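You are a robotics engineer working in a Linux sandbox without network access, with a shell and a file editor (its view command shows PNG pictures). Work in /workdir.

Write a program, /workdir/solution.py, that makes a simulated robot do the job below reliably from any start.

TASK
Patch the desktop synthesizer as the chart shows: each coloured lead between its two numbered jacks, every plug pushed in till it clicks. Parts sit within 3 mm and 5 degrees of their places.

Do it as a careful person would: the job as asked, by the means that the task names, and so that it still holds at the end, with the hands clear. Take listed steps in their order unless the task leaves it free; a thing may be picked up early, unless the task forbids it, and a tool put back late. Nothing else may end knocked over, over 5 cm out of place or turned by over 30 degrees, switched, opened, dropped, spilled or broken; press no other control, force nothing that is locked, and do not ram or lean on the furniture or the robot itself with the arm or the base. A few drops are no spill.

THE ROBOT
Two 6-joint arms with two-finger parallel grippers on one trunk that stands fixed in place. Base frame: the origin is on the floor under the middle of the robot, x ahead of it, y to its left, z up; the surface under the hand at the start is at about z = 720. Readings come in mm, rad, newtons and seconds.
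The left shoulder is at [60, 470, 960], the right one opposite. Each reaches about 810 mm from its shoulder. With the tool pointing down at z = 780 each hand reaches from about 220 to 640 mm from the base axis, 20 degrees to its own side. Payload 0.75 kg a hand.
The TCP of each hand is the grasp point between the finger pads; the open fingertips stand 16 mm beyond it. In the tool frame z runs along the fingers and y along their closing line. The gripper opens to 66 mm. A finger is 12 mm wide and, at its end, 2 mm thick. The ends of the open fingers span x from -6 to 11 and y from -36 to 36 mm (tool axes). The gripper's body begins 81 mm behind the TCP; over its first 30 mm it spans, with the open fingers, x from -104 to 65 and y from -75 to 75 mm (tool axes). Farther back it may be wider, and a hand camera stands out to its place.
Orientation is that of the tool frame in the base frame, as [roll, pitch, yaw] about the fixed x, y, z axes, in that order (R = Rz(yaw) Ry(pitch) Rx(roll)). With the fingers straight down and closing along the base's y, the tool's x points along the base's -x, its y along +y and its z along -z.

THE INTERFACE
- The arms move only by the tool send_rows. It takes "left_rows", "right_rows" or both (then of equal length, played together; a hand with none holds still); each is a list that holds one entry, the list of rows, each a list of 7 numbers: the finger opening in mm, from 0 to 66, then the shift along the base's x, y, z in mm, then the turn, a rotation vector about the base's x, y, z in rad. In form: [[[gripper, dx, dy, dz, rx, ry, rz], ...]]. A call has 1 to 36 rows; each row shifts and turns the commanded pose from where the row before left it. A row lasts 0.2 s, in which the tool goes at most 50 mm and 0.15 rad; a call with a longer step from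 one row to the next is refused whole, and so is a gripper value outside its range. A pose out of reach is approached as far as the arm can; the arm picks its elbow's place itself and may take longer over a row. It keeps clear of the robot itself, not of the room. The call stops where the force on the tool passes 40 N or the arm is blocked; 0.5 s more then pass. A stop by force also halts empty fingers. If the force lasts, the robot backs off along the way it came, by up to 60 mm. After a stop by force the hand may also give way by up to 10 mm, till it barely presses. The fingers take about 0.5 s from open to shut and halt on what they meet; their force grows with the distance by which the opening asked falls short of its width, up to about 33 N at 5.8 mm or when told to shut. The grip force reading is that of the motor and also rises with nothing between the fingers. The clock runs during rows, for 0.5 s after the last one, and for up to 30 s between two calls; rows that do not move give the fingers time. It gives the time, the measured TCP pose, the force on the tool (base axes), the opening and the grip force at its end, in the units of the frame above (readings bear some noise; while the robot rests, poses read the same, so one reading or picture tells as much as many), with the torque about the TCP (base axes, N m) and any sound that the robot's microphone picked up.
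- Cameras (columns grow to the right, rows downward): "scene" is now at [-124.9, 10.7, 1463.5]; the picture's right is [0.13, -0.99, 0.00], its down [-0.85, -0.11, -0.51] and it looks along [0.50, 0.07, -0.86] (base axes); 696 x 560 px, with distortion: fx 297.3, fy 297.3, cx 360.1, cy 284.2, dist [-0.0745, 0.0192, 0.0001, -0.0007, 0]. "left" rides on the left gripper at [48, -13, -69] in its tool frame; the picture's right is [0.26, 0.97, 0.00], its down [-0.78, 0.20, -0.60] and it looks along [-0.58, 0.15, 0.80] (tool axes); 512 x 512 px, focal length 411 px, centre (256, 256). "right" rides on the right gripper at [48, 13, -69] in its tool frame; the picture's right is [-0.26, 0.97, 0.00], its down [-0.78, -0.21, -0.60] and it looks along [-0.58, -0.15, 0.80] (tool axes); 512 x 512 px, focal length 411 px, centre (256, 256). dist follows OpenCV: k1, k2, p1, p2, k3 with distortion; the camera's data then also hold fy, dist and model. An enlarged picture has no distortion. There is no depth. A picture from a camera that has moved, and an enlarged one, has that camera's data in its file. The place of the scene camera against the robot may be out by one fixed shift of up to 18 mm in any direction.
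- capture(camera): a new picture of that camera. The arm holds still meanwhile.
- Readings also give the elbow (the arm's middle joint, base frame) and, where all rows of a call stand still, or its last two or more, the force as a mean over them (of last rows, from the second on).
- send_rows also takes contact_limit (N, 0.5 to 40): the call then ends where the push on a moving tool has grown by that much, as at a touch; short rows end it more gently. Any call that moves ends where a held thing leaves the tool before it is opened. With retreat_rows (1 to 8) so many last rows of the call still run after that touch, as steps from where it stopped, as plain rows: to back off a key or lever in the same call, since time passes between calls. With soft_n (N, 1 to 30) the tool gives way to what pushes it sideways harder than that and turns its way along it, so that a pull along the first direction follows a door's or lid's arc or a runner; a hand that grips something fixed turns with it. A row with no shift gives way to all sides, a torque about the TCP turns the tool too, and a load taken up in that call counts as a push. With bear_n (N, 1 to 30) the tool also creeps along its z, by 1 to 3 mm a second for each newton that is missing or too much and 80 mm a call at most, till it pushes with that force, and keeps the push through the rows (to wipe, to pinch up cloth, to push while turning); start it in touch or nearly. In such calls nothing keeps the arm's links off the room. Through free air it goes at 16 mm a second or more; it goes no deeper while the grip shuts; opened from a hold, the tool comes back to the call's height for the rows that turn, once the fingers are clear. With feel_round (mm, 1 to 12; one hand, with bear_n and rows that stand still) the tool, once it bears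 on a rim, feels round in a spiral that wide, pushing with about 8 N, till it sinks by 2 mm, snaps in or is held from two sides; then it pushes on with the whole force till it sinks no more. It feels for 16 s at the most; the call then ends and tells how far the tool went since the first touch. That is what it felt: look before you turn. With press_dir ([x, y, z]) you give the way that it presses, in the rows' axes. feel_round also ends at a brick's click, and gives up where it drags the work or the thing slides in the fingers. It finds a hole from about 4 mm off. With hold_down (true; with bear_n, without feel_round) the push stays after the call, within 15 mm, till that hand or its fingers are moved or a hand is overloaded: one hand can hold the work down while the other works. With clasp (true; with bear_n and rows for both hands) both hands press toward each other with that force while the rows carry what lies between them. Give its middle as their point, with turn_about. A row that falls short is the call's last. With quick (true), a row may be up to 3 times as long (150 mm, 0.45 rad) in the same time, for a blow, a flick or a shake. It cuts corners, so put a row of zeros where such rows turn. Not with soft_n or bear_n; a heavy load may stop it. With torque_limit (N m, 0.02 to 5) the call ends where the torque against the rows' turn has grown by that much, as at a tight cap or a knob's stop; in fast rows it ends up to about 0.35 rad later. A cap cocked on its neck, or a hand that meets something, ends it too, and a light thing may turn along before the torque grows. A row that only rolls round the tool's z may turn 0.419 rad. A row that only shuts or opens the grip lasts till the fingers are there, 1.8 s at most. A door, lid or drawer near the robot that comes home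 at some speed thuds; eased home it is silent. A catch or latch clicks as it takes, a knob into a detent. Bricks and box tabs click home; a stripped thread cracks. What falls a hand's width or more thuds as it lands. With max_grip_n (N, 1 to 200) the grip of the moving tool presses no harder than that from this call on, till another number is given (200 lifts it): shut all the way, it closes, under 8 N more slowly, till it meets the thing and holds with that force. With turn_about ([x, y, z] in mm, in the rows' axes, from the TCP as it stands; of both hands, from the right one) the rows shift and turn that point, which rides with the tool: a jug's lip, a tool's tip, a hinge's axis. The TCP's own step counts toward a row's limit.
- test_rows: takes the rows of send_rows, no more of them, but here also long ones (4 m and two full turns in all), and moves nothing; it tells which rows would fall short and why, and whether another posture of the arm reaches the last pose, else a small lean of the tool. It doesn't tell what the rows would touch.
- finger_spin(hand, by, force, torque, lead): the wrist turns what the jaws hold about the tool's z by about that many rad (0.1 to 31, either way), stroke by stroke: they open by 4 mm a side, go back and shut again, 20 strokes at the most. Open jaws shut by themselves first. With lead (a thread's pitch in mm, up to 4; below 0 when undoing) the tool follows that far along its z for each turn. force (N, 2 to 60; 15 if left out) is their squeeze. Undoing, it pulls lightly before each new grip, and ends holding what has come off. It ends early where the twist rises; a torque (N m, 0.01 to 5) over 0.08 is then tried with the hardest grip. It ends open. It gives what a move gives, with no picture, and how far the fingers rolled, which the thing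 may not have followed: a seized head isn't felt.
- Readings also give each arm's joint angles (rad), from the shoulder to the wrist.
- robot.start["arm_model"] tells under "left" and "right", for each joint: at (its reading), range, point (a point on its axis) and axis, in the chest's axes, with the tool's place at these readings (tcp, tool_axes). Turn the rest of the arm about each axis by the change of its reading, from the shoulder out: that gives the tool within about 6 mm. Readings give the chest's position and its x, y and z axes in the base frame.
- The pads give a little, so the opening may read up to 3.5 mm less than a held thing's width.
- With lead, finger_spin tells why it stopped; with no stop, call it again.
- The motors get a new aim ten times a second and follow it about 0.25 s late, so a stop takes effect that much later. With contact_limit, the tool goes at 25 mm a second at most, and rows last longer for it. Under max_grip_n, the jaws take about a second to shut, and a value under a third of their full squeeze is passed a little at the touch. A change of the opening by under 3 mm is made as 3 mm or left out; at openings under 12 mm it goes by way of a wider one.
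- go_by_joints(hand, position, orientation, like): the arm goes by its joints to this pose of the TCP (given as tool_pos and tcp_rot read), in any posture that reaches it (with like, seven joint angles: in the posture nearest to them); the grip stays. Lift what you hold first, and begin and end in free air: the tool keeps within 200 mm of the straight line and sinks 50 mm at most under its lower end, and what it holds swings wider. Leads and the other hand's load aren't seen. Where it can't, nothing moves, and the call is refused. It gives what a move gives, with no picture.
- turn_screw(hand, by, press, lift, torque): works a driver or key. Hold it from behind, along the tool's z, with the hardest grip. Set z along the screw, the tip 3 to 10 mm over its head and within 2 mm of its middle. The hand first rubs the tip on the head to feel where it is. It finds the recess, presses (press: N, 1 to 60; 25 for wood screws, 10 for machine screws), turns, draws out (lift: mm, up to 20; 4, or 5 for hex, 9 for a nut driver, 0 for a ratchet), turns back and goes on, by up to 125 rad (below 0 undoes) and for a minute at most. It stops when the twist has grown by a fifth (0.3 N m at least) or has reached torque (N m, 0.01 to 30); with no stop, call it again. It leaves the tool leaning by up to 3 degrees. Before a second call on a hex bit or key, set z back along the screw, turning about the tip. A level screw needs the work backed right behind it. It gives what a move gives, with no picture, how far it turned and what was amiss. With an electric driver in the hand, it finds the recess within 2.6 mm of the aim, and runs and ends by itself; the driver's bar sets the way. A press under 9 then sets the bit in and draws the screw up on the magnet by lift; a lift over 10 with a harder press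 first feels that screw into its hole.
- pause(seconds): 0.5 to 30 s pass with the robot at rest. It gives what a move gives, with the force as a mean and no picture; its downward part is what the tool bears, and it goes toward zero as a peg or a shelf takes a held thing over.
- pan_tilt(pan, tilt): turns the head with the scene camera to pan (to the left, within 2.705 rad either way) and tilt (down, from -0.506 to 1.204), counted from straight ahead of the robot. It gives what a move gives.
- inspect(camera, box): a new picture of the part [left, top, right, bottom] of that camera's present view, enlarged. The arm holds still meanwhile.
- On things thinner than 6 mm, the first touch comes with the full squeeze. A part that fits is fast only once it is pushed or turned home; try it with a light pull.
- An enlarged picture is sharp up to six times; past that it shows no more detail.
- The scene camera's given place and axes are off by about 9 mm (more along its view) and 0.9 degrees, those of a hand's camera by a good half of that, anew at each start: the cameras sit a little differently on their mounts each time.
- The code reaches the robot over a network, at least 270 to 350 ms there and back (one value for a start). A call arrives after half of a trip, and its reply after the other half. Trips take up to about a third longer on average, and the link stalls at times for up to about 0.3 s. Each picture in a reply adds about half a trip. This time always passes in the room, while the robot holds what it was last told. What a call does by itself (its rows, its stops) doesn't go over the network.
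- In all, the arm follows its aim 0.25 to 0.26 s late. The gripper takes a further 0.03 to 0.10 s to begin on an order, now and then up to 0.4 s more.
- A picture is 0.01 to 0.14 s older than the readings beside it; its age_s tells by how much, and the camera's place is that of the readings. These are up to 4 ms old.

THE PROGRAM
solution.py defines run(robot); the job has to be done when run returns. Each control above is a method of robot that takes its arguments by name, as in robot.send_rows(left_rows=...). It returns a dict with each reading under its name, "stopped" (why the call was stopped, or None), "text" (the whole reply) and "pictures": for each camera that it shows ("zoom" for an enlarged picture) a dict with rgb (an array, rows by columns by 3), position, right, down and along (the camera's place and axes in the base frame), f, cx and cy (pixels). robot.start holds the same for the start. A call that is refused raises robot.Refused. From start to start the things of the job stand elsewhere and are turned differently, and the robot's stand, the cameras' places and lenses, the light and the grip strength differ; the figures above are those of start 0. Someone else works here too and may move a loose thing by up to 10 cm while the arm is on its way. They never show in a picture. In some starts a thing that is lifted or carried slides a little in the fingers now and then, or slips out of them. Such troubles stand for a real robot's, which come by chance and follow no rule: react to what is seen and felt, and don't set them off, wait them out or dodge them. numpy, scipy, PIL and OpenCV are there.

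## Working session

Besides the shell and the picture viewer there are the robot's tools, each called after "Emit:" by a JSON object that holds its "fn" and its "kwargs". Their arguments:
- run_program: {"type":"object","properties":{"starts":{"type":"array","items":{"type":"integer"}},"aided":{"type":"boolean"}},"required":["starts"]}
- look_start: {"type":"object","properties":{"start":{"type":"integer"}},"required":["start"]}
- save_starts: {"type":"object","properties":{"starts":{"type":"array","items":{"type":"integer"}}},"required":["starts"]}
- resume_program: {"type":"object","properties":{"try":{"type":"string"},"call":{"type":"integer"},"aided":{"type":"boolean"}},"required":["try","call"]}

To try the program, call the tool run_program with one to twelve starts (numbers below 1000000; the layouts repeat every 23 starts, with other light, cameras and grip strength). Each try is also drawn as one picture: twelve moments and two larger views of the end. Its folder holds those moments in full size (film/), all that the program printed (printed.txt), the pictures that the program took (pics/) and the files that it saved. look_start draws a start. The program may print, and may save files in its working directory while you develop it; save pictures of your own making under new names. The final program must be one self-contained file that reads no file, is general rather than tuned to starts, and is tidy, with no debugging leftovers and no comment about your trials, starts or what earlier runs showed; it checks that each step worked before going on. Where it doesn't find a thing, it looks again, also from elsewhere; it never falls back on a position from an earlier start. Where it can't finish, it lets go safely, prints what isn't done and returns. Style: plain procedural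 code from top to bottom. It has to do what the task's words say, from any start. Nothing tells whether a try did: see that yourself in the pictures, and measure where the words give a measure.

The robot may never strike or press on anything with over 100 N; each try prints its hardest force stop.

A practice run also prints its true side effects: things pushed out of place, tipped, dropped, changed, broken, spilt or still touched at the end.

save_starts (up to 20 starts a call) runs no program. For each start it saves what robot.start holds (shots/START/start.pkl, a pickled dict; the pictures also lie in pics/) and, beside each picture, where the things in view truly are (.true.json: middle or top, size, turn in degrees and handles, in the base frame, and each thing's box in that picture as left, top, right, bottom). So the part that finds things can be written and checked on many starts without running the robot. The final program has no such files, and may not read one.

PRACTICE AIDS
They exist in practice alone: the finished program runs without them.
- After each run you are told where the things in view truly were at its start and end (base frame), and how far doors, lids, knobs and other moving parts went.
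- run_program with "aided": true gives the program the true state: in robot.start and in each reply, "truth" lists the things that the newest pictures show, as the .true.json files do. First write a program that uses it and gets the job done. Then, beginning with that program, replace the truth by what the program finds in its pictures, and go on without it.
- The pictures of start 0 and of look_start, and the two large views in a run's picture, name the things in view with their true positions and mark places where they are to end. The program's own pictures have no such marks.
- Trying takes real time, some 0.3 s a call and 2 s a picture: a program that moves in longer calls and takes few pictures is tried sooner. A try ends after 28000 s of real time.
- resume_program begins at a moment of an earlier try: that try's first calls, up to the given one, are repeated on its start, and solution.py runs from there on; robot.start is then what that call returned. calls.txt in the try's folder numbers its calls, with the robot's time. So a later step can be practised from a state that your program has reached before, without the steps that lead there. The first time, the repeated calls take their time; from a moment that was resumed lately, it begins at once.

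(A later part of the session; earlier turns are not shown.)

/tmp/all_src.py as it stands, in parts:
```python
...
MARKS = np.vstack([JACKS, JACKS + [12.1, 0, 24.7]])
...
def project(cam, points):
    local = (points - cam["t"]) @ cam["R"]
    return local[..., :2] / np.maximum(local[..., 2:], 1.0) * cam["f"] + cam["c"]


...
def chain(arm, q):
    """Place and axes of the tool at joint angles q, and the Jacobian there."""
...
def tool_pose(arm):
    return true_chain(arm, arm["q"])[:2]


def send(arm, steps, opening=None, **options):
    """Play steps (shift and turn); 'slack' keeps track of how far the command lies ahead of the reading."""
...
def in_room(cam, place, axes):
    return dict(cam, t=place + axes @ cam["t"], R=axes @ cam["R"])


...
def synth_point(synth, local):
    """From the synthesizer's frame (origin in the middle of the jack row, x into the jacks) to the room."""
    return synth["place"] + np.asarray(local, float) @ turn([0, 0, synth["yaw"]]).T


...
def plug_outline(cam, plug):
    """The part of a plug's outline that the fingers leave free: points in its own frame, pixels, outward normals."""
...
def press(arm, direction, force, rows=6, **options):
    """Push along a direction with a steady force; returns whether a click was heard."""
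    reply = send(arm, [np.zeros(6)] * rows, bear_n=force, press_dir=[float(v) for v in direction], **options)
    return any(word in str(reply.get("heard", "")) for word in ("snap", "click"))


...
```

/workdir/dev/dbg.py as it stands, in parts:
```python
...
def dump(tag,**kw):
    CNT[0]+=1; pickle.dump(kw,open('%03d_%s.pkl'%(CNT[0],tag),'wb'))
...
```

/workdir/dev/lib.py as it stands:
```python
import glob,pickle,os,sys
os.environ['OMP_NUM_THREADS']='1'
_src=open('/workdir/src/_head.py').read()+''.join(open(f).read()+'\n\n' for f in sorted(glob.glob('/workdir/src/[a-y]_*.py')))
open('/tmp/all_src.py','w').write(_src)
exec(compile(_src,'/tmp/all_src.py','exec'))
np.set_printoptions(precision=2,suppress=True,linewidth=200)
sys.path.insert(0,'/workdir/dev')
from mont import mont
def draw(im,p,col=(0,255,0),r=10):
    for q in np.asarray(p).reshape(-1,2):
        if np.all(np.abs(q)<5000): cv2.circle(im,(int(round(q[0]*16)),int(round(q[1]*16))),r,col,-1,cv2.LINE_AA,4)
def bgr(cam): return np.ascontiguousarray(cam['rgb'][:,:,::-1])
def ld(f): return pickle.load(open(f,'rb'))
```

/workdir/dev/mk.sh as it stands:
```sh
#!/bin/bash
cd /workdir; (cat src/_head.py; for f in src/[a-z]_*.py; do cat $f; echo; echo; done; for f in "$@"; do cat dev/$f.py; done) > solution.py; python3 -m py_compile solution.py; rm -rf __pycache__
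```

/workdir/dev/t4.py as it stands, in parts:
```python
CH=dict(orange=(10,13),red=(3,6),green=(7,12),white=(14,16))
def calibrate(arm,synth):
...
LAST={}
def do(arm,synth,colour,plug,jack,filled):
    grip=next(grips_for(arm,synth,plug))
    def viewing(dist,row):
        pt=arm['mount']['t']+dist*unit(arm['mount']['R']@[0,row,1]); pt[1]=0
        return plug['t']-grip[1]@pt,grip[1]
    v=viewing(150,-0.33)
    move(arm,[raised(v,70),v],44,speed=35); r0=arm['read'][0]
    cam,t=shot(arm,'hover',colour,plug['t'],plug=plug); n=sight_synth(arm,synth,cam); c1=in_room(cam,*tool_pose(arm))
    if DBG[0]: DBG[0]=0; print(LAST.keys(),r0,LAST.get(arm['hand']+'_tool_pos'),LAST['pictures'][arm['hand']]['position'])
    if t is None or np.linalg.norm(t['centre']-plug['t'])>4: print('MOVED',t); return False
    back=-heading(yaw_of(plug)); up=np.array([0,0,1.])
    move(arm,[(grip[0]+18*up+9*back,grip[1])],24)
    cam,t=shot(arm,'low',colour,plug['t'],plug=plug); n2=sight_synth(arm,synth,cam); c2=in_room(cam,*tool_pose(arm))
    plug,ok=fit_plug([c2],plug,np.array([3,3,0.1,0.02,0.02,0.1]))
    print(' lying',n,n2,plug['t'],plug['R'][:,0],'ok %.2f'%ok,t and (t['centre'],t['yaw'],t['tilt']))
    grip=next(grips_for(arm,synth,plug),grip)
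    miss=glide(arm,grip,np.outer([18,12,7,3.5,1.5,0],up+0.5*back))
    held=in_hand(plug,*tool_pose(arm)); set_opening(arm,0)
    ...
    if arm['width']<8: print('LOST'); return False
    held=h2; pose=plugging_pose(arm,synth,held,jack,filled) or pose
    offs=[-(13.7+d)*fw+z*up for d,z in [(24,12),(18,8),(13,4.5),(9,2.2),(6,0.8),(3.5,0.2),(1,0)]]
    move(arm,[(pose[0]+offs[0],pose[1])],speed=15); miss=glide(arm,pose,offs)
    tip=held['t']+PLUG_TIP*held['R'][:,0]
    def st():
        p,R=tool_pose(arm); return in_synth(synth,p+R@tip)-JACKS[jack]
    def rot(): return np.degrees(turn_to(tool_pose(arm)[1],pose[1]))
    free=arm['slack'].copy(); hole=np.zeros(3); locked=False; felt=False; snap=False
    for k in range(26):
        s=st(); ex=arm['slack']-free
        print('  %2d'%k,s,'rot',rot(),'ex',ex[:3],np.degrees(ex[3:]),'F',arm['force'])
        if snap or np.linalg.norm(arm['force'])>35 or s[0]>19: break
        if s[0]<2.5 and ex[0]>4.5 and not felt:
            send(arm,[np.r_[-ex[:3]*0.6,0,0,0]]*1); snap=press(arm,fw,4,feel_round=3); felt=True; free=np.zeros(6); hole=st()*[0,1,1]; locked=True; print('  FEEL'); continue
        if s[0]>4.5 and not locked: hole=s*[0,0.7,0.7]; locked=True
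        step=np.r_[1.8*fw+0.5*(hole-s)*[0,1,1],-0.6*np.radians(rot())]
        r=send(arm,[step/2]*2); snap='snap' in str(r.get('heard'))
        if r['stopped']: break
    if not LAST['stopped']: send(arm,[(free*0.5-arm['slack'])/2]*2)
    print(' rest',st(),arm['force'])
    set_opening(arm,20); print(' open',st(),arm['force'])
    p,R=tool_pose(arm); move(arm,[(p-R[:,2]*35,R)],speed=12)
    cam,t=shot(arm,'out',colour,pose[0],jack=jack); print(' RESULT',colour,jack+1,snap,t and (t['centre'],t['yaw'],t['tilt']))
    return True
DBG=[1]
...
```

```bash
cd /workdir; python3 - <<'E'
s=open('dev/t4.py').read()
a=s.index("    free=arm['slack'].copy(); hole"); b=s.index("    print(' rest'")
new='''    free=arm['slack'].copy(); hole=np.zeros(3); locked=False; felt=False; snap=False; force=0.; last=None; log=[]
    for k in range(20):
        s=st(); ex=arm['slack']-free
        print('  %2d'%k,s,'rot',rot(),'f %.1f'%force,'F',arm['force'],'t %.0f'%(time.time()-T0))
        log.append(dict(s=s,rot=rot(),q=arm['q'].copy(),slack=arm['slack'].copy(),F=arm['force'],T=LAST.get(arm['hand']+'_ft_torque'),force=force))
        if snap or force>22 or s[0]>19: break
        J=chain(arm,arm['q'])[2]; give=J@(J[:3].T@fw/1000/np.array([70,260,320,45,100,30]))
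        short=0 if last is None else 2.5-(s[0]-last); last=s[0]
        more=max(1.2*short,-force); force+=more
        if s[0]<1.5 and force>6 and not felt:
            send(arm,[free-arm['slack']]); snap=press(arm,fw,4,feel_round=3); felt=True; free=np.zeros(6); hole=st()*[0,1,1]; locked=True; force=0; last=None; print('  FEEL'); continue
        if s[0]>3 and not locked: hole=s*[0,1,0.7]; locked=True
        step=np.r_[(2.5-more/1.2)*fw+0.5*(hole-s)*[0,not locked,1],-0.6*np.radians(rot())]+give*more
        r=send(arm,[step/2]*2); snap='snap' in str(r.get('heard'))
        if r['stopped']: break
    dump('log',log=log)
    if not LAST['stopped']: send(arm,[(free*0.5-arm['slack'])/2]*2)
'''
s=s[:a]+new+s[b:]
s='import time\nT0=time.time()\n'+s.replace("CH=dict(orange=(10,13),red=(3,6),green=(7,12),white=(14,16))","CH=dict(orange=(10,13),red=(3,6))")
s=s.replace("    if DBG[0]: DBG[0]=0; print(LAST.keys(),r0,LAST.get(arm['hand']+'_tool_pos'),LAST['pictures'][arm['hand']]['position'])\n","")
open('dev/t6.py','w').write(s)
E
dev/mk.sh dbg t6
```

```text
(no output)
```

Emit:
{"fn": "run_program", "kwargs": {"starts": [2,0,6,3], "aided": true}}

```text
start 2: the program ran to its end; ended at 258 s after 191 calls; force stops 1, the hardest at 40 N; side effects: none; picture: runs/022_start2/film.png
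truly, at the start (base frame, mm): yellow synth plug middle [354.0, 322.0, 754.0], turned -90.0 degrees; yellow synth plug middle [354.0, 258.0, 754.0], turned -90.0 degrees; red synth plug middle [354.0, 82.0, 754.0], turned -90.0 degrees; red synth plug middle [354.0, 18.0, 754.0], turned -90.0 degrees; blue synth plug middle [354.0, 202.0, 754.0], turned -90.0 degrees; blue synth plug middle [354.0, 138.0, 754.0], turned -90.0 degrees; green synth plug middle [354.0, -158.0, 754.0], turned -90.0 degrees; green synth plug middle [354.0, -222.0, 754.0], turned -90.0 degrees; orange synth plug middle [354.0, -38.0, 754.0], turned -90.0 degrees; orange synth plug middle [354.0, -102.0, 754.0], turned -90.0 degrees; purple synth plug middle [354.0, -398.0, 754.0], turned -90.0 degrees; purple synth plug middle [354.0, -462.0, 754.0], turned -90.0 degrees; white synth plug middle [354.0, -278.0, 754.0], turned -90.0 degrees; white synth plug middle [354.0, -342.0, 754.0], turned -90.0 degrees; blue synth lead middle [269.0, 170.0, 751.0]; red synth lead middle [269.0, 50.0, 751.0]
truly, at the end (base frame, mm): yellow synth plug middle [354.0, 322.0, 754.0], turned -90.0 degrees; yellow synth plug middle [354.0, 258.0, 754.0], turned -90.0 degrees; red synth plug middle [412.0, 84.0, 778.0], turned -90.0 degrees; red synth plug middle [408.0, 0.0, 777.0], turned -89.0 degrees; blue synth plug middle [354.0, 202.0, 754.0], turned -90.0 degrees; blue synth plug middle [354.0, 138.0, 754.0], turned -90.0 degrees; green synth plug middle [354.0, -158.0, 754.0], turned -90.0 degrees; green synth plug middle [354.0, -222.0, 754.0], turned -90.0 degrees; orange synth plug middle [412.0, -112.0, 778.0], turned -90.0 degrees; orange synth plug middle [412.0, -196.0, 778.0],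 turned -90.0 degrees; purple synth plug middle [354.0, -398.0, 754.0], turned -90.0 degrees; purple synth plug middle [354.0, -462.0, 754.0], turned -90.0 degrees; white synth plug middle [354.0, -278.0, 754.0], turned -90.0 degrees; white synth plug middle [354.0, -342.0, 754.0], turned -90.0 degrees; purple synth lead middle [269.0, -430.0, 751.0]; white synth lead middle [270.0, -310.0, 751.0]
-0.19] f 0.0 F [-2.1  2.   2.4] t 310
   2 [ 2.61 -0.2  -0.61] rot [ 0.07  0.09 -0.11] f 0.0 F [-6.8  8.6  4.1] t 313
   3 [ 4.07 -0.33 -0.45] rot [ 0.05  0.01 -0.4 ] f 2.0 F [-7.9  7.7  3.8] t 315
   4 [ 5.25 -0.89 -0.58] rot [-0.22  0.24 -0.23] f 3.3 F [-12.1  11.9   4.4] t 318
   5 [ 8.86 -0.47  0.04] rot [-0.01  0.08  0.06] f 4.8 F [-9.4  6.1  2.4] t 321
   6 [ 9.33 -0.48  0.  ] rot [0.15 0.09 0.17] f 3.5 F [-13.1  11.7   2.9] t 324
   7 [10.17 -0.73 -0.15] rot [ 0.1  -0.02  0.27] f 5.9 F [-10.9   5.6   4.9] t 327
   8 [10.64 -0.75 -0.16] rot [ 0.03 -0.15 -0.02] f 7.9 F [-16.5   9.    5.1] t 330
   9 [11.27 -0.84 -0.04] rot [-0.12 -0.15  0.09] f 10.4 F [-12.7   0.8   4.5] t 333
   heard snap
  10 [15.53 -0.77  0.05] rot [-0.06 -0.49 -0.55] f 12.6 F [-19.7  10.2   3.4] t 336
 rest [15.58 -0.53 -0.1 ] [ 2.  -5.   4.8]
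 open [15.45 -0.55 -0.35] [-2.4  3.   1.6]
 RESULT red 3 True ([412.0, 84.0, 778.0], -91.0, 90)
red [(array([355.,  17., 754.]), -10)]
== red 6 left
 lying 8 3 [355.19  17.66 753.76] [ 0.99 -0.17 -0.01] ok 0.87 ([355.0, 17.0, 754.0], -100.0, 90)
 grasp miss [-0.76 -0.45 -0.2 ] w 10.5 held [ 1.78  0.   12.35] [-0.94 -0.    0.35] fit [ 1.43  0.16 12.68] [-0.94 -0.    0.34] ok 0.84
 look 4 w 10.5 fit [ 1.47  0.12 12.63] [-0.94 -0.    0.34] ok 0.82 room [374.29   4.27 831.76] ([374.0, 4.0, 832.0], -91.0, 90)
   0 [-1.78 -0.83 -0.2 ] rot [ 0.04 -0.19 -0.5 ] f 0.0 F [-7.6 14.2  1.9] t 398
   1 [0.37 0.11 0.24] rot [ 0.42  0.07 -0.08] f 0.0 F [-7.7 14.1  2.9] t 402
   2 [ 2.5  -0.43 -0.44] rot [0.1  0.14 0.25] f 0.4 F [-2.6  1.   3. ] t 405
   3 [ 2.69 -0.51 -0.66] rot [0.05 0.2  0.34] f 0.9 F [-5.7  5.8  5. ] t 408
   4 [ 3.46 -0.71 -0.89] rot [ 0.02  0.15 -0.28] f 3.6 F [-7.6  2.1  3.1] t 411
   5 [ 5.74 -0.53 -0.81] rot [-0.    0.01 -0.56] f 5.7 F [-8.6  3.1  1. ] t 414
   6 [ 7.51 -0.51 -0.54] rot [ 0.27 -0.08 -0.26] f 6.0 F [-16.6  15.9   2.4] t 418
   7 [ 8.19 -0.72 -0.96] rot [ 0.33 -0.07 -0.08] f 6.8 F [-19.   16.5   4.4] t 421
   8 [ 8.71 -0.8  -1.04] rot [ 0.07 -0.05  0.28] f 9.0 F [-17.7  10.5   6.6] t 424
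   9 [ 9.32 -0.87 -1.03] rot [ 0.12 -0.06  0.12] f 11.4 F [-22.8  15.    4.7] t 427
  10 [ 9.72 -1.18 -1.23] rot [ 0.17 -0.06  0.08] f 13.7 F [-28.   21.    6.8] t 430
   stopped stopped in row 2 (left hand): the force on the tool passed its limit at 40 N (the readings are from after the 
 rest [10.6  -0.39 -1.26] [-2.4  4.6  0.6]
 open [10.97 -1.22 -0.98] [-0.5  1.3  0. ]
 RESULT red 6 False ([408.0, 0.0, 777.0], -89.0, 92)
filled 4

start 0: the program ran to its end; ended at 286 s after 188 calls; force stops 2, the hardest at 40 N; side effects: none; picture: runs/022_start0/film.png
truly, at the start (base frame, mm): yellow synth plug middle [354.0, 422.0, 754.0], turned -90.0 degrees; yellow synth plug middle [354.0, 358.0, 754.0], turned -90.0 degrees; red synth plug middle [354.0, 182.0, 754.0], turned -90.0 degrees; red synth plug middle [354.0, 118.0, 754.0], turned -90.0 degrees; blue synth plug middle [354.0, 302.0, 754.0], turned -90.0 degrees; blue synth plug middle [354.0, 238.0, 754.0], turned -90.0 degrees; green synth plug middle [354.0, -58.0, 754.0], turned -90.0 degrees; green synth plug middle [354.0, -122.0, 754.0], turned -90.0 degrees; orange synth plug middle [354.0, 62.0, 754.0], turned -90.0 degrees; orange synth plug middle [354.0, -2.0, 754.0], turned -90.0 degrees; purple synth plug middle [354.0, -298.0, 754.0], turned -90.0 degrees; purple synth plug middle [354.0, -362.0, 754.0], turned -90.0 degrees; white synth plug middle [354.0, -178.0, 754.0], turned -90.0 degrees; white synth plug middle [354.0, -242.0, 754.0], turned -90.0 degrees; green synth lead middle [270.0, -90.0, 751.0]; white synth lead middle [270.0, -210.0, 751.0]
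truly, at the end (base frame, mm): yellow synth plug middle [354.0, 422.0, 754.0], turned -90.0 degrees; yellow synth plug middle [354.0, 358.0, 754.0], turned -90.0 degrees; red synth plug middle [411.0, 184.0, 778.0], turned -90.0 degrees; red synth plug middle [412.0, 100.0, 778.0], turned -90.0 degrees; blue synth plug middle [354.0, 302.0, 754.0], turned -90.0 degrees; blue synth plug middle [354.0, 238.0, 754.0], turned -90.0 degrees; green synth plug middle [354.0, -58.0, 754.0], turned -90.0 degrees; green synth plug middle [354.0, -122.0, 754.0], turned -90.0 degrees; orange synth plug middle [402.0, -13.0, 773.0], turned -91.0 degrees; orange synth plug middle [412.0, -96.0, 778.0], turned -90.0 degrees; purple synth plug middle [354.0, -298.0, 754.0], turned -90.0 degrees; purple synth plug middle [354.0, -362.0, 754.0], turned -90.0 degrees; white synth plug middle [354.0, -178.0, 754.0], turned -90.0 degrees; white synth plug middle [354.0, -242.0, 754.0], turned -90.0 degrees; yellow synth lead middle [269.0, 390.0, 751.0]; purple synth lead middle [269.0, -330.0, 751.0]
82 room [375.31 184.88 830.89] ([375.0, 184.0, 832.0], -90.0, 90)
   0 [-1.16 -0.37 -0.36] rot [ 0.45  0.58 -0.09] f 0.0 F [-7.8  8.8  2.5] t 349
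   1 [ 0.5  -0.37 -0.24] rot [ 0.46  0.36 -0.09] f 0.0 F [-6.2  6.   4.5] t 352
   2 [ 3.  -0.4 -0.1] rot [0.08 0.28 0.24] f 1.0 F [-5.9  2.5  4.7] t 356
   3 [ 3.23 -0.45 -0.14] rot [0.04 0.17 0.17] f 1.0 F [-13.1  10.6   5.8] t 358
   4 [ 4.28 -0.7  -0.04] rot [ 0.21  0.   -0.18] f 3.7 F [-10.8   5.3   2.9] t 361
   5 [ 6.83 -0.58  0.19] rot [-0.26 -0.25 -0.11] f 5.5 F [-10.3   5.2   3.2] t 364
   6 [ 7.85 -0.66 -0.09] rot [-0.15 -0.25 -0.3 ] f 5.4 F [-15.7   9.4   4.2] t 368
   7 [ 8.72 -0.6  -0.05] rot [-0.05 -0.13 -0.04] f 7.2 F [-18.1   8.4   3. ] t 371
   8 [ 9.31 -0.5  -0.03] rot [ 0.22  0.05 -0.17] f 9.1 F [-21.6  10.3   4.5] t 375
   9 [10.59 -0.53 -0.18] rot [0.11 0.15 0.02] f 11.4 F [-22.9  11.1   4.3] t 378
   heard snap
  10 [12.63 -0.62 -0.45] rot [ 0.06 -0.07  0.29] f 12.9 F [-23.1  10.3   5.2] t 382
 rest [12.71 -0.51 -0.26] [-2.   1.6  1.5]
 open [12.21 -1.11 -0.41] [-0.4  0.9  0.9]
 RESULT red 3 True ([411.0, 183.0, 778.0], -89.0, 90)
red [(array([355., 118., 754.]), -11)]
== red 6 left
 lying 8 3 [356.24 117.8  754.16] [ 0.98 -0.19  0.  ] ok 0.83 ([355.0, 118.0, 754.0], -101.0, 90)
 grasp miss [-0.07  0.77 -0.99] w 10.6 held [ 1.56  0.   13.25] [-0.94 -0.    0.34] fit [ 2.04  0.19 12.37] [-0.93 -0.01  0.36] ok 0.79
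 look 7 w 10.6 fit [ 2.08  0.15 12.35] [-0.93 -0.01  0.35] ok 0.85 room [372.91  99.92 839.21] ([372.0, 100.0, 839.0], -91.0, 89)
   0 [-0.86  0.33 -0.1 ] rot [ 0.37  0.28 -0.24] f 0.0 F [-6.9 10.4  2.3] t 446
   1 [ 1.08 -0.79  0.17] rot [ 0.38  0.1  -0.3 ] f 0.0 F [-3.6  4.3  3.3] t 449
   2 [ 3.08 -0.1  -0.43] rot [ 0.27  0.1  -0.28] f 0.7 F [-7.6  8.   6.8] t 453
   3 [ 4.26 -0.29 -0.47] rot [-0.21  0.19  0.17] f 1.3 F [-7.   5.2  4.2] t 457
   4 [ 5.63 -0.11 -0.41] rot [-0.09 -0.15  0.09] f 2.9 F [-9.3  8.2  3.1] t 461
   5 [ 8.64 -0.16 -0.33] rot [ 0.02 -0.15 -0.09] f 4.2 F [-13.9  11.9   3.6] t 465
   6 [ 9.63 -0.07 -0.59] rot [ 0.07 -0.03  0.27] f 3.6 F [-15.9  14.6   4.6] t 468
   7 [11.4  -0.07 -0.68] rot [0.06 0.14 0.05] f 5.4 F [-17.   14.6   5.8] t 471
   8 [12.8  -0.19 -0.48] rot [0.   0.13 0.03] f 6.3 F [-12.7   7.9   5.2] t 474
   heard snap
   9 [14.23 -0.17 -0.43] rot [ 0.17  0.03 -0.43] f 7.6 F [-16.6  10.4   4.9] t 478
 rest [14.41 -0.17 -0.28] [-5.   8.4  0. ]
 open [14.61 -0.17 -0.18] [0.5 0.5 0.6]
 RESULT red 6 True ([412.0, 100.0, 778.0], -90.0, 90)
filled 4

start 6: the program ran to its end; ended at 252 s after 184 calls; force stops 0; side effects: none; picture: runs/022_start6/film.png
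truly, at the start (base frame, mm): yellow synth plug middle [354.0, 372.0, 754.0], turned -90.0 degrees; yellow synth plug middle [354.0, 308.0, 754.0], turned -90.0 degrees; red synth plug middle [354.0, 132.0, 754.0], turned -90.0 degrees; red synth plug middle [354.0, 68.0, 754.0], turned -90.0 degrees; blue synth plug middle [354.0, 252.0, 754.0], turned -90.0 degrees; blue synth plug middle [354.0, 188.0, 754.0], turned -90.0 degrees; green synth plug middle [354.0, -108.0, 754.0], turned -90.0 degrees; green synth plug middle [354.0, -172.0, 754.0], turned -90.0 degrees; orange synth plug middle [354.0, 12.0, 754.0], turned -90.0 degrees; orange synth plug middle [354.0, -52.0, 754.0], turned -90.0 degrees; purple synth plug middle [354.0, -348.0, 754.0], turned -90.0 degrees; purple synth plug middle [354.0, -412.0, 754.0], turned -90.0 degrees; white synth plug middle [354.0, -228.0, 754.0], turned -90.0 degrees; white synth plug middle [354.0, -292.0, 754.0], turned -90.0 degrees; green synth lead middle [270.0, -140.0, 751.0]; red synth lead middle [269.0, 100.0, 751.0]
truly, at the end (base frame, mm): yellow synth plug middle [354.0, 372.0, 754.0], turned -90.0 degrees; yellow synth plug middle [354.0, 308.0, 754.0], turned -90.0 degrees; red synth plug middle [354.0, 132.0, 754.0], turned -90.0 degrees; red synth plug middle [354.0, 68.0, 754.0], turned -90.0 degrees; blue synth plug middle [354.0, 252.0, 754.0], turned -90.0 degrees; blue synth plug middle [354.0, 188.0, 754.0], turned -90.0 degrees; green synth plug middle [354.0, -108.0, 754.0], turned -90.0 degrees; green synth plug middle [354.0, -172.0, 754.0], turned -90.0 degrees; orange synth plug middle [412.0, -62.0, 778.0], turned -91.0 degrees; orange synth plug middle [412.0, -146.0, 778.0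], turned -90.0 degrees; purple synth plug middle [354.0, -348.0, 754.0], turned -90.0 degrees; purple synth plug middle [354.0, -412.0, 754.0], turned -90.0 degrees; white synth plug middle [354.0, -228.0, 754.0], turned -90.0 degrees; white synth plug middle [354.0, -292.0, 754.0], turned -90.0 degrees; purple synth lead middle [269.0, -380.0, 751.0]; yellow synth lead middle [269.0, 340.0, 751.0]
] f 5.6 F [-14.2 -11.2   3.7] t 222
   6 [ 7.7   0.3  -0.71] rot [ 0.14 -0.11  0.06] f 6.3 F [-16.5 -12.5   4. ] t 226
   7 [ 8.16  0.31 -0.76] rot [-0.25  0.17 -0.26] f 7.4 F [-20.1 -16.1   5. ] t 229
   8 [ 8.98  0.41 -0.8 ] rot [-0.13  0.06 -0.33] f 9.9 F [-19.3  -9.5   5.7] t 232
   9 [ 9.79  0.7  -0.9 ] rot [-0.25  0.06 -0.26] f 11.9 F [-25.2 -17.2   5.9] t 235
  10 [11.7   0.56 -0.65] rot [ 0.07 -0.05 -0.14] f 13.9 F [-25.5 -13.4   4.8] t 238
   heard snap
  11 [14.01  0.59 -0.73] rot [-0.04 -0.11  0.22] f 14.6 F [-27.1 -17.5   4.3] t 241
 rest [13.75  0.4  -0.37] [-0.3  1.   3.8]
 open [13.    0.33 -0.89] [-2.2 -2.9 -1.1]
 RESULT orange 10 True ([412.0, -62.0, 778.0], -91.0, 91)
red [(array([354., 132., 754.]), 0), (array([354.,  68., 754.]), 0)]
== red 3 left
 lying 6 2 [353.88 131.74 754.  ] [ 1.   -0.03 -0.01] ok 0.09 ([354.0, 132.0, 754.0], -90.0, 90)
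 grasp miss [-0.53  1.09 -0.4 ] w 0.0 held [ 1.7   0.   12.59] [-0.94 -0.    0.35] fit [ 1.63 -0.1  13.52] [-0.93 -0.01  0.36] ok 0.11
 look 4 w 0.0 fit [ 1.6  -0.7  10.26] [-0.93  0.    0.35] ok 0.12 room [370.73 139.81 826.93] ([354.0, 132.0, 754.0], -90.0, 90)
LOST
red [(array([354., 132., 754.]), 0), (array([354.,  68., 754.]), 0)]
== red 3 left
 lying 6 2 [353.51 132.04 754.  ] [ 1.   -0.02  0.04] ok 0.09 ([354.0, 132.0, 754.0], -90.0, 90)
 grasp miss [-0.31  0.74 -0.2 ] w 0.0 held [ 1.47  0.   12.43] [-0.95 -0.    0.31] fit [ 1.51  0.31 13.05] [-0.95 -0.    0.31] ok 0.06
 look 4 w 0.0 fit [ 1.65 -0.24 14.11] [-0.94 -0.01  0.34] ok 0.13 room [370.45 140.53 822.4 ] ([354.0, 132.0, 754.0], -90.0, 90)
LOST
red [(array([354., 132., 754.]), 0), (array([354.,  68., 754.]), 0)]
== red 3 left
 lying 6 2 [354.   131.14 754.02] [ 1.   -0.08 -0.  ] ok 0.08 ([354.0, 132.0, 754.0], -90.0, 90)
 grasp miss [-0.14 -0.08  0.51] w 0.0 held [ 0.98  0.   11.88] [-0.94 -0.    0.34] fit [ 0.    0.04 12.03] [-0.93 -0.    0.37] ok 0.12
 look 4 w 0.0 fit [-0.19 -0.29 11.97] [-0.94  0.    0.34] ok 0.05 room [372.54 140.19 824.1 ] ([354.0, 132.0, 754.0], -90.0, 90)
LOST
red [(array([354., 132., 754.]), 0), (array([354.,  68., 754.]), 0)]
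== red 3 left
 lying 6 2 [353.45 131.85 754.  ] [ 1.    0.01 -0.02] ok 0.12 ([354.0, 132.0, 754.0], -90.0, 90)
 grasp miss [ 0.72 -0.24  0.42] w 0.0 held [ 0.24  0.   12.26] [-0.93  0.    0.36] fit [ 1.13 -0.1  11.67] [-0.93 -0.    0.37] ok 0.07
 look 4 w 0.0 fit [ 0.18 -0.63 11.78] [-0.93  0.01  0.36] ok 0.14 room [370.4  138.4  824.68] ([354.0, 132.0, 754.0], -90.0, 90)
LOST
filled 2

start 3: the program ran to its end; ended at 275 s after 187 calls; force stops 0; side effects: none; picture: runs/022_start3/film.png
truly, at the start (base frame, mm): yellow synth plug middle [404.0, 272.0, 754.0], turned -90.0 degrees; yellow synth plug middle [404.0, 208.0, 754.0], turned -90.0 degrees; red synth plug middle [404.0, 32.0, 754.0], turned -90.0 degrees; red synth plug middle [404.0, -32.0, 754.0], turned -90.0 degrees; blue synth plug middle [404.0, 152.0, 754.0], turned -90.0 degrees; blue synth plug middle [404.0, 88.0, 754.0], turned -90.0 degrees; green synth plug middle [404.0, -208.0, 754.0], turned -90.0 degrees; green synth plug middle [404.0, -272.0, 754.0], turned -90.0 degrees; orange synth plug middle [404.0, -88.0, 754.0], turned -90.0 degrees; orange synth plug middle [404.0, -152.0, 754.0], turned -90.0 degrees; purple synth plug middle [404.0, -448.0, 754.0], turned -90.0 degrees; purple synth plug middle [404.0, -512.0, 754.0], turned -90.0 degrees; white synth plug middle [404.0, -328.0, 754.0], turned -90.0 degrees; white synth plug middle [404.0, -392.0, 754.0], turned -90.0 degrees; blue synth lead middle [319.0, 120.0, 751.0]; red synth lead middle [319.0, 0.0, 751.0]
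truly, at the end (base frame, mm): yellow synth plug middle [404.0, 272.0, 754.0], turned -90.0 degrees; yellow synth plug middle [404.0, 208.0, 754.0], turned -90.0 degrees; red synth plug middle [460.0, 34.0, 778.0], turned -90.0 degrees; red synth plug middle [462.0, -50.0, 778.0], turned -90.0 degrees; blue synth plug middle [404.0, 152.0, 754.0], turned -90.0 degrees; blue synth plug middle [404.0, 88.0, 754.0], turned -90.0 degrees; green synth plug middle [404.0, -208.0, 754.0], turned -90.0 degrees; green synth plug middle [404.0, -272.0, 754.0], turned -90.0 degrees; orange synth plug middle [462.0, -162.0, 778.0], turned -90.0 degrees; orange synth plug middle [462.0, -246.0, 778.0], turned -90.0 degrees; purple synth plug middle [404.0, -448.0, 754.0], turned -90.0 degrees; purple synth plug middle [404.0, -512.0, 754.0], turned -90.0 degrees; white synth plug middle [404.0, -328.0, 754.0], turned -90.0 degrees; white synth plug middle [404.0, -392.0, 754.0], turned -90.0 degrees; purple synth lead middle [319.0, -480.0, 751.0]; white synth lead middle [320.0, -360.0, 751.0]
w 10.5 fit [ 0.28  0.14 12.75] [-0.94  0.01  0.34] ok 0.77 room [420.16  39.41 816.7 ] ([419.0, 40.0, 817.0], -90.0, 89)
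   0 [-1.26  0.23 -0.61] rot [ 0.18  0.03 -0.21] f 0.0 F [-10.6  13.3   2.9] t 322
   1 [ 0.93  0.18 -0.7 ] rot [ 0.08  0.02 -0.25] f 0.0 F [-11.   14.4   1.6] t 325
   2 [ 2.98 -0.8   0.15] rot [ 0.08  0.14 -0.24] f 0.4 F [-12.8  15.1   4.1] t 329
   3 [ 4.43 -0.53 -0.1 ] rot [0.18 0.26 0.21] f 0.9 F [-4.7  3.2  2.7] t 331
   4 [ 4.84 -0.56 -0.21] rot [ 0.18  0.26 -0.02] f 2.2 F [-13.7  11.7   5.6] t 334
   5 [ 8.52 -0.27  0.23] rot [ 0.09 -0.15 -0.12] f 4.7 F [-13.3  11.1   2.5] t 337
   6 [ 9.1  -0.55 -0.  ] rot [-0.02 -0.09 -0.04] f 3.3 F [-17.7  16.9   5.6] t 340
   7 [10.28 -0.66 -0.17] rot [-0.13  0.02 -0.02] f 5.6 F [-20.3  16.8   4.4] t 343
   heard snap
   8 [13.07 -0.51  0.08] rot [-0.02 -0.04  0.02] f 7.2 F [-16.3  10.8   3.3] t 346
 rest [13.09 -0.46  0.05] [ 3.  -4.   0.6]
 open [12.36 -0.84 -0.46] [-1.3  2.5  1.4]
 RESULT red 3 True ([460.0, 34.0, 778.0], -90.0, 91)
red [(array([405., -33., 754.]), -8)]
== red 6 right
 lying 7 2 [405.53 -32.6  754.06] [ 0.99 -0.14 -0.01] ok 0.71 ([405.0, -33.0, 754.0], -98.0, 90)
 grasp miss [ 0.25 -0.01 -0.83] w 10.5 held [ 1.06  0.   13.27] [-0.94 -0.    0.35] fit [ 1.24 -0.04 12.99] [-0.94 -0.01  0.35] ok 0.76
 look 4 w 10.5 fit [ 1.22 -0.07 13.08] [-0.94 -0.    0.34] ok 0.79 room [422.86 -53.78 818.99] ([422.0, -54.0, 819.0], -90.0, 90)
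   0 [-1.08  0.38 -0.37] rot [-0.52  0.1   0.14] f 0.0 F [ -9.9 -12.6   2.4] t 411
   1 [ 0.83 -0.17  0.52] rot [-0.54  0.1   0.12] f 0.0 F [-10.8 -13.1   1.4] t 414
   2 [ 2.07  0.17 -0.54] rot [-0.42  0.31 -0.14] f 0.7 F [-5.2 -5.9  3.4] t 417
   3 [ 3.16  0.27 -0.75] rot [-0.37  0.31 -0.13] f 2.2 F [-12.2 -11.3   2.9] t 420
   4 [ 3.85  0.14 -0.47] rot [-0.27  0.31 -0.03] f 3.9 F [-11.3  -7.9   3.5] t 423
   5 [ 7.53  0.19 -0.58] rot [ 0.41 -0.13 -0.22] f 6.1 F [-9.9 -3.2  2.5] t 426
   6 [ 8.25  0.27 -0.63] rot [ 0.08  0.   -0.18] f 4.7 F [-20.  -15.7   5.1] t 428
   7 [ 8.76  0.19 -0.83] rot [-0.1   0.02 -0.02] f 6.8 F [-22.2 -17.5   6.1] t 431
   8 [ 9.6   0.4  -0.48] rot [-0.32 -0.03 -0.05] f 9.2 F [-23.2 -17.4   5.8] t 434
   9 [ 9.98  0.56 -0.63] rot [-0.27  0.03  0.08] f 11.2 F [-27.4 -15.7   6.6] t 437
   heard snap
  10 [14.16  0.38 -0.59] rot [ 0.23 -0.34  0.17] f 13.7 F [-25.8 -12.6   4.3] t 440
 rest [13.89  0.03 -0.41] [5.6 7.1 6.3]
 open [13.89 -0.44 -0.87] [-5.7 -7.9  3.1]
 RESULT red 6 True ([462.0, -50.0, 778.0], -90.0, 91)
filled 4
```

```bash
cd /workdir; grep -h 'RESULT\|FEEL\|stopped' runs/022_*/printed.txt; cut -c1-140 runs/022_start2/printed.txt | grep -v '^view\|lying\|grasp\|look'
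```

```text
 RESULT orange 13 True ([411.0, -96.0, 778.0], -90.0, 90)
   stopped stopped in row 6 (left hand): the force on the tool passed its limit at 40 N (the readings are from after the 
  FEEL
   stopped stopped in row 2 (left hand): the force on the tool passed its limit at 40 N (the readings are from after the 
 RESULT orange 10 False ([402.0, -13.0, 773.0], -92.0, 103)
 RESULT red 3 True ([411.0, 183.0, 778.0], -89.0, 90)
 RESULT red 6 True ([412.0, 100.0, 778.0], -90.0, 90)
 RESULT orange 13 True ([411.0, -196.0, 778.0], -90.0, 90)
 RESULT orange 10 True ([411.0, -112.0, 778.0], -89.0, 91)
 RESULT red 3 True ([412.0, 84.0, 778.0], -91.0, 90)
   stopped stopped in row 2 (left hand): the force on the tool passed its limit at 40 N (the readings are from after the 
 RESULT red 6 False ([408.0, 0.0, 777.0], -89.0, 92)
 RESULT orange 13 True ([461.0, -246.0, 778.0], -90.0, 91)
 RESULT orange 10 True ([462.0, -162.0, 778.0], -90.0, 91)
 RESULT red 3 True ([460.0, 34.0, 778.0], -90.0, 91)
 RESULT red 6 True ([462.0, -50.0, 778.0], -90.0, 91)
 RESULT orange 13 True ([412.0, -146.0, 778.0], -90.0, 91)
 RESULT orange 10 True ([412.0, -62.0, 778.0], -91.0, 91)
first 7
mount [-2.65  0.15  4.34] 0.8541666666666666
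first 8
mount [-9.22  0.32 -5.56] 0.8263888888888888
orange [(array([354., -38., 754.]), 0), (array([ 354., -102.,  754.]), 0)]
== orange 13 right
   0 [-1.16  0.54 -0.09] rot [-0.42  0.43  0.43] f 0.0 F [-6.5 -6.1  2.6] t 107
   1 [1.59 0.94 0.44] rot [-0.2   0.14 -0.18] f 0.0 F [-3.1 -2.5  3.9] t 109
   2 [ 2.72  1.19 -0.04] rot [-0.05  0.27  0.51] f 0.0 F [-4.7 -1.8  3.6] t 112
   3 [ 4.37  0.82 -0.22] rot [-0.04  0.04  0.06] f 1.6 F [-3.8 -0.8  3.9] t 116
   4 [ 4.88  0.96 -0.17] rot [-0.15 -0.07  0.36] f 2.7 F [-8.1 -4.5  3.7] t 119
   5 [ 6.79  0.86 -0.05] rot [-0.04 -0.13  0.29] f 5.0 F [-9.2 -4.3 -0.1] t 123
   6 [ 8.49  1.11 -0.08] rot [-0.04 -0.08 -0.  ] f 5.8 F [-12.1  -6.1   2.2] t 127
   7 [ 9.98  0.95 -0.14] rot [-0.05  0.03  0.11] f 6.7 F [-14.6  -7.2   4.5] t 130
   8 [11.06  0.98 -0.08] rot [ 0.21  0.09 -0.14] f 7.9 F [-13.6  -4.2   4.5] t 133
   heard snap
   9 [13.78  1.01 -0.13] rot [-0.01 -0.02  0.18] f 9.6 F [-14.5  -6.    1.8] t 136
 rest [13.9   0.93 -0.07] [3.7 3.9 2.2]
 open [14.72  1.09  0.34] [2.2 2.2 0.7]
 RESULT orange 13 True ([411.0, -196.0, 778.0], -90.0, 90)
orange [(array([358., -42., 754.]), 47)]
== orange 10 right
   0 [-1.2  -0.59 -0.48] rot [-0.42  0.23 -0.  ] f 0.0 F [-6.3 -7.7  4. ] t 207
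   1 [1.3  1.06 0.26] rot [-0.26  0.17 -0.  ] f 0.0 F [-6.7 -9.2  2.6] t 209
   2 [ 2.46  0.3  -0.54] rot [-0.26  0.34  0.11] f 0.0 F [-8.2 -7.4  4.3] t 212
   3 [ 3.53  0.91 -0.55] rot [ 0.12  0.34 -0.27] f 1.6 F [-6.6 -3.1  4.9] t 215
   4 [ 3.87  0.75 -0.46] rot [ 0.01  0.17 -0.19] f 3.3 F [-11.3  -9.8   3.7] t 219
   5 [ 6.95  0.63 -0.34] rot [ 0.23 -0.45  0.07] f 5.9 F [-6.4 -0.5  1.5] t 222
   6 [ 7.2   0.81 -0.62] rot [ 0.   -0.11  0.44] f 5.2 F [-15.4  -9.8   2.9] t 225
   7 [ 8.15  0.78 -0.42] rot [-0.38 -0.06  0.18] f 7.9 F [-17.7 -11.1   1.8] t 228
   8 [ 9.13  1.06 -0.53] rot [-0.16 -0.06  0.03] f 9.8 F [-17.4  -7.    4.8] t 230
   9 [ 9.33  1.22 -0.78] rot [-0.27  0.05 -0.19] f 11.6 F [-24.8 -13.1   6.5] t 233
  10 [10.02  1.1  -0.88] rot [-0.27  0.05 -0.02] f 14.4 F [-26.7 -12.6   6.1] t 237
  11 [10.31  1.12 -0.98] rot [-0.17  0.05 -0.03] f 16.5 F [-26.8 -10.9   7.2] t 239
   heard snap
  12 [14.71  0.77 -0.89] rot [ 0.2  -0.16  0.39] f 19.2 F [-31.4 -13.2   4.5] t 242
 rest [14.31  0.56 -0.81] [5.7 8.4 0.5]
 open [14.2   0.91 -0.71] [-0.8 -1.6  0.3]
 RESULT orange 10 True ([411.0, -112.0, 778.0], -89.0, 91)
red [(array([354.,  82., 754.]), 0), (array([354.,  18., 754.]), 0)]
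== red 3 left
   0 [-0.81  0.18 -0.03] rot [ 0.4   0.16 -0.1 ] f 0.0 F [-6.5  9.6  2.6] t 307
   1 [ 1.78 -0.22  0.17] rot [ 0.17  0.09 -0.19] f 0.0 F [-2.1  2.   2.4] t 310
   2 [ 2.61 -0.2  -0.61] rot [ 0.07  0.09 -0.11] f 0.0 F [-6.8  8.6  4.1] t 313
   3 [ 4.07 -0.33 -0.45] rot [ 0.05  0.01 -0.4 ] f 2.0 F [-7.9  7.7  3.8] t 315
   4 [ 5.25 -0.89 -0.58] rot [-0.22  0.24 -0.23] f 3.3 F [-12.1  11.9   4.4] t 318
   5 [ 8.86 -0.47  0.04] rot [-0.01  0.08  0.06] f 4.8 F [-9.4  6.1  2.4] t 321
   6 [ 9.33 -0.48  0.  ] rot [0.15 0.09 0.17] f 3.5 F [-13.1  11.7   2.9] t 324
   7 [10.17 -0.73 -0.15] rot [ 0.1  -0.02  0.27] f 5.9 F [-10.9   5.6   4.9] t 327
   8 [10.64 -0.75 -0.16] rot [ 0.03 -0.15 -0.02] f 7.9 F [-16.5   9.    5.1] t 330
   9 [11.27 -0.84 -0.04] rot [-0.12 -0.15  0.09] f 10.4 F [-12.7   0.8   4.5] t 333
   heard snap
  10 [15.53 -0.77  0.05] rot [-0.06 -0.49 -0.55] f 12.6 F [-19.7  10.2   3.4] t 336
 rest [15.58 -0.53 -0.1 ] [ 2.  -5.   4.8]
 open [15.45 -0.55 -0.35] [-2.4  3.   1.6]
 RESULT red 3 True ([412.0, 84.0, 778.0], -91.0, 90)
red [(array([355.,  17., 754.]), -10)]
== red 6 left
   0 [-1.78 -0.83 -0.2 ] rot [ 0.04 -0.19 -0.5 ] f 0.0 F [-7.6 14.2  1.9] t 398
   1 [0.37 0.11 0.24] rot [ 0.42  0.07 -0.08] f 0.0 F [-7.7 14.1  2.9] t 402
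   2 [ 2.5  -0.43 -0.44] rot [0.1  0.14 0.25] f 0.4 F [-2.6  1.   3. ] t 405
   3 [ 2.69 -0.51 -0.66] rot [0.05 0.2  0.34] f 0.9 F [-5.7  5.8  5. ] t 408
   4 [ 3.46 -0.71 -0.89] rot [ 0.02  0.15 -0.28] f 3.6 F [-7.6  2.1  3.1] t 411
   5 [ 5.74 -0.53 -0.81] rot [-0.    0.01 -0.56] f 5.7 F [-8.6  3.1  1. ] t 414
   6 [ 7.51 -0.51 -0.54] rot [ 0.27 -0.08 -0.26] f 6.0 F [-16.6  15.9   2.4] t 418
   7 [ 8.19 -0.72 -0.96] rot [ 0.33 -0.07 -0.08] f 6.8 F [-19.   16.5   4.4] t 421
   8 [ 8.71 -0.8  -1.04] rot [ 0.07 -0.05  0.28] f 9.0 F [-17.7  10.5   6.6] t 424
   9 [ 9.32 -0.87 -1.03] rot [ 0.12 -0.06  0.12] f 11.4 F [-22.8  15.    4.7] t 427
  10 [ 9.72 -1.18 -1.23] rot [ 0.17 -0.06  0.08] f 13.7 F [-28.   21.    6.8] t 430
   stopped stopped in row 2 (left hand): the force on the tool passed its limit at 40 N (the readings are from after the 
 rest [10.6  -0.39 -1.26] [-2.4  4.6  0.6]
 open [10.97 -1.22 -0.98] [-0.5  1.3  0. ]
 RESULT red 6 False ([408.0, 0.0, 777.0], -89.0, 92)
filled 4
```

```bash
cd /workdir; head -14 runs/022_start6/printed.txt | cut -c1-150; cut -c1-200 runs/022_start0/printed.txt | sed -n 30,62p
```

```text
first 6
mount [-0.85 -2.41  9.66] 0.8055555555555556
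view 6 before 1.10 after [0.16, 0.14]
view 6 before 2.82 after [0.14, 0.15, 0.13]
view 6 before 2.11 after [0.2, 0.19, 0.15, 0.19]
view 8 before 1.08 after [0.22, 0.24, 0.18, 0.2, 0.18]
first 8
mount [ 0.87 -0.    5.66] 0.875
view 8 before 1.16 after [0.12, 0.17]
view 6 before 2.85 after [0.17, 0.19, 0.06]
view 5 before 1.85 after [0.19, 0.29, 0.06, 0.11]
view 8 before 0.52 after [0.21, 0.31, 0.1, 0.18, 0.2]
orange [(array([354.,  12., 754.]), 0), (array([354., -52., 754.]), 0)]
== orange 13 right
 open [13.56  0.48 -0.44] [ 0.9  1.6 -0.5]
 RESULT orange 13 True ([411.0, -96.0, 778.0], -90.0, 90)
orange [(array([357.,  58., 754.]), 46)]
== orange 10 left
 lying 11 6 [357.55  58.4  754.  ] [0.66 0.75 0.01] ok 0.22 ([357.0, 58.0, 754.0], -44.0, 90)
 grasp miss [-0.55  0.61 -0.07] w 10.6 held [ 1.06  0.   12.48] [-0.94  0.    0.34] fit [ 4.34  0.06 10.99] [-0.94 -0.    0.35] ok 0.79
 look 4 w 10.6 fit [ 4.39  0.09 10.96] [-0.94  0.    0.35] ok 0.87 room [370.98  -5.55 817.25] ([371.0, -7.0, 818.0], -90.0, 89)
   0 [-1.3   0.03 -0.64] rot [ 0.23  0.09 -0.03] f 0.0 F [-9.2 16.8  1.8] t 216
   1 [ 0.41 -0.17  0.18] rot [ 0.23  0.09 -0.03] f 0.0 F [-9.5 17.8  2.7] t 219
   2 [ 0.61 -2.23  0.25] rot [-0.04  0.18 -0.24] f 0.9 F [-4.4  3.   3.1] t 222
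   3 [ 0.72 -2.24  0.15] rot [-0.04  0.18 -0.24] f 3.7 F [-1.2 -8.7  3.1] t 225
   stopped stopped in row 6 (left hand): the force on the tool passed its limit at 40 N (the readings are from after the 
  FEEL
   4 [ 6.28 -2.59 -4.49] rot [ 2.89  2.59 -1.05] f 0.0 F [  7.9 -14.7   3.3] t 263
   5 [ 6.3  -2.74 -4.41] rot [ 1.4   1.41 -0.95] f 0.0 F [  6.  -14.    4.3] t 267
   6 [ 6.62 -2.56 -4.47] rot [ 0.93  0.62 -0.3 ] f 3.0 F [  3.1 -13.4   2.7] t 270
   7 [ 6.69 -2.63 -4.68] rot [ 0.03  0.12 -0.05] f 5.6 F [  0.4 -13.9   3.5] t 274
   8 [ 6.59 -2.52 -4.66] rot [0.13 0.08 0.16] f 8.5 F [-22.   19.3   2.8] t 276
   9 [ 6.8  -2.72 -4.73] rot [0.08 0.02 0.2 ] f 11.6 F [-13.9  -0.3   5.6] t 279
   stopped stopped in row 2 (left hand): the force on the tool passed its limit at 40 N (the readings are from after the 
 rest [ 6.59 -2.51 -4.42] [ 4.5 -8.7  3.7]
 open [ 5.99 -3.69 -4.66] [ 4.4 -8.7 -0.3]
 RESULT orange 10 False ([402.0, -13.0, 773.0], -92.0, 103)
red [(array([354., 182., 754.]), 0), (array([354., 118., 754.]), 0)]
== red 3 left
 lying 8 4 [352.64 182.46 753.88] [ 1.    0.01 -0.02] ok 0.80 ([354.0, 182.0, 754.0], -90.0, 90)
 grasp miss [-0.04 -0.22  0.53] w 10.6 held [ 0.88  0.   11.9 ] [-0.93  0.    0.36] fit [ 0.7   0.15 12.54] [-0.94  0.    0.33] ok 0.89
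 look 5 w 10.6 fit [ 0.79  0.13 12.48] [-0.94  0.    0.33] ok 0.82 room [375.31 184.88 830.89] ([375.0, 184.0, 832.0], -90.0, 90)
   0 [-1.16 -0.37 -0.36] rot [ 0.45  0.58 -0.09] f 0.0 F [-7.8  8.8  2.5] t 349
   1 [ 0.5  -0.37 -0.24] rot [ 0.46  0.36 -0.09] f 0.0 F [-6.2  6.   4.5] t 352
   2 [ 3.  -0.4 -0.1] rot [0.08 0.28 0.24] f 1.0 F [-5.9  2.5  4.7] t 356
   3 [ 3.23 -0.45 -0.14] rot [0.04 0.17 0.17] f 1.0 F [-13.1  10.6   5.8] t 358
   4 [ 4.28 -0.7  -0.04] rot [ 0.21  0.   -0.18] f 3.7 F [-10.8   5.3   2.9] t 361
```

```bash
cd /workdir; ls runs/022_start6 | sed -n 15,32p | tr '\n' ' '; cat dev/mont.py; python3 - <<'E'
exec(open('/workdir/dev/lib.py').read())
ims=[]
for f,y0 in [('runs/022_start6/020_hover.pkl',-20),('runs/022_start6/021_low.pkl',-20),(sorted(glob.glob('runs/022_start0/*_hover.pkl'))[1],30),(sorted(glob.glob('runs/022_start0/*_low.pkl'))[1],30)]:
    d=ld(f); arm=d['arm']; cam=in_room(d['cam'],*tool_pose(arm)); im=bgr(cam)
    print(arm['errors'])
    draw(im,plug_outline(cam,d['plug'])[1]); draw(im,project(cam,synth_point(dict(place=np.array([425,y0,778.]),yaw=0),MARKS)),(0,0,255),30); ims.append(im)
cv2.imwrite('pics/v.png',np.vstack([np.hstack(ims[:2]),np.hstack(ims[2:])]))
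E
```

```text
015_carried.pkl 016_look.pkl 017_log.pkl 018_out.pkl 019_scene.pkl 020_hover.pkl 021_low.pkl 022_grasped.pkl 023_carried.pkl 024_look.pkl 025_scene.pkl 026_hover.pkl 027_low.pkl 028_grasped.pkl 029_carried.pkl 030_look.pkl 031_scene.pkl 032_hover.pkl import sys,cv2,numpy as np,pickle,os
def load(f):
    if f.endswith('.pkl'):
        d=pickle.load(open(f,'rb')); return np.ascontiguousarray((d['pic'] if 'pic' in d else d['cam'])['rgb'][:,:,::-1])
    return cv2.imread(f)
def mont(files,out='/workdir/pics/v.png',cols=3,size=512,label=True):
    ims=[]
    for f in files:
        im=load(f) if isinstance(f,str) else f
        s=size/max(im.shape[:2]); im=cv2.resize(im,None,fx=s,fy=s,interpolation=cv2.INTER_AREA)
        c=np.zeros((size,size,3),np.uint8); c[:im.shape[0],:im.shape[1]]=im[:size,:size]
        if label and isinstance(f,str): cv2.putText(c,os.path.basename(f)[:-4],(4,size-6),0,0.5,(0,255,255),1)
        ims.append(c)
    while len(ims)%cols: ims.append(np.zeros_like(ims[0]))
    cv2.imwrite(out,np.vstack([np.hstack(ims[i:i+cols]) for i in range(0,len(ims),cols)]))
if __name__=='__main__':
    mont(sys.argv[3:],'/workdir/pics/v.png',int(sys.argv[1]),int(sys.argv[2]))
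[  0.01   0.    -0.    -0.03   0.02   0.03  -0.    -0.     0.    -0.     7.52 -27.96   0.41   1.15  -0.42   0.19  -0.     0.    -0.  ]
[  0.01   0.     0.    -0.03   0.02   0.03  -0.     0.    -0.    -0.     8.12 -28.24   1.79   1.05  -0.37   0.46   0.     0.    -0.  ]
[-0.    0.01  0.   -0.   -0.   -0.05 -0.    0.01  0.01 -0.01  1.07  0.98  1.65  3.78 -1.72  0.93 -0.   -0.    0.  ]
[-0.    0.01 -0.01  0.    0.   -0.05  0.    0.01  0.   -0.01 -1.59  3.13 -0.52  2.95 -0.77  0.92 -0.01 -0.    0.  ]
```

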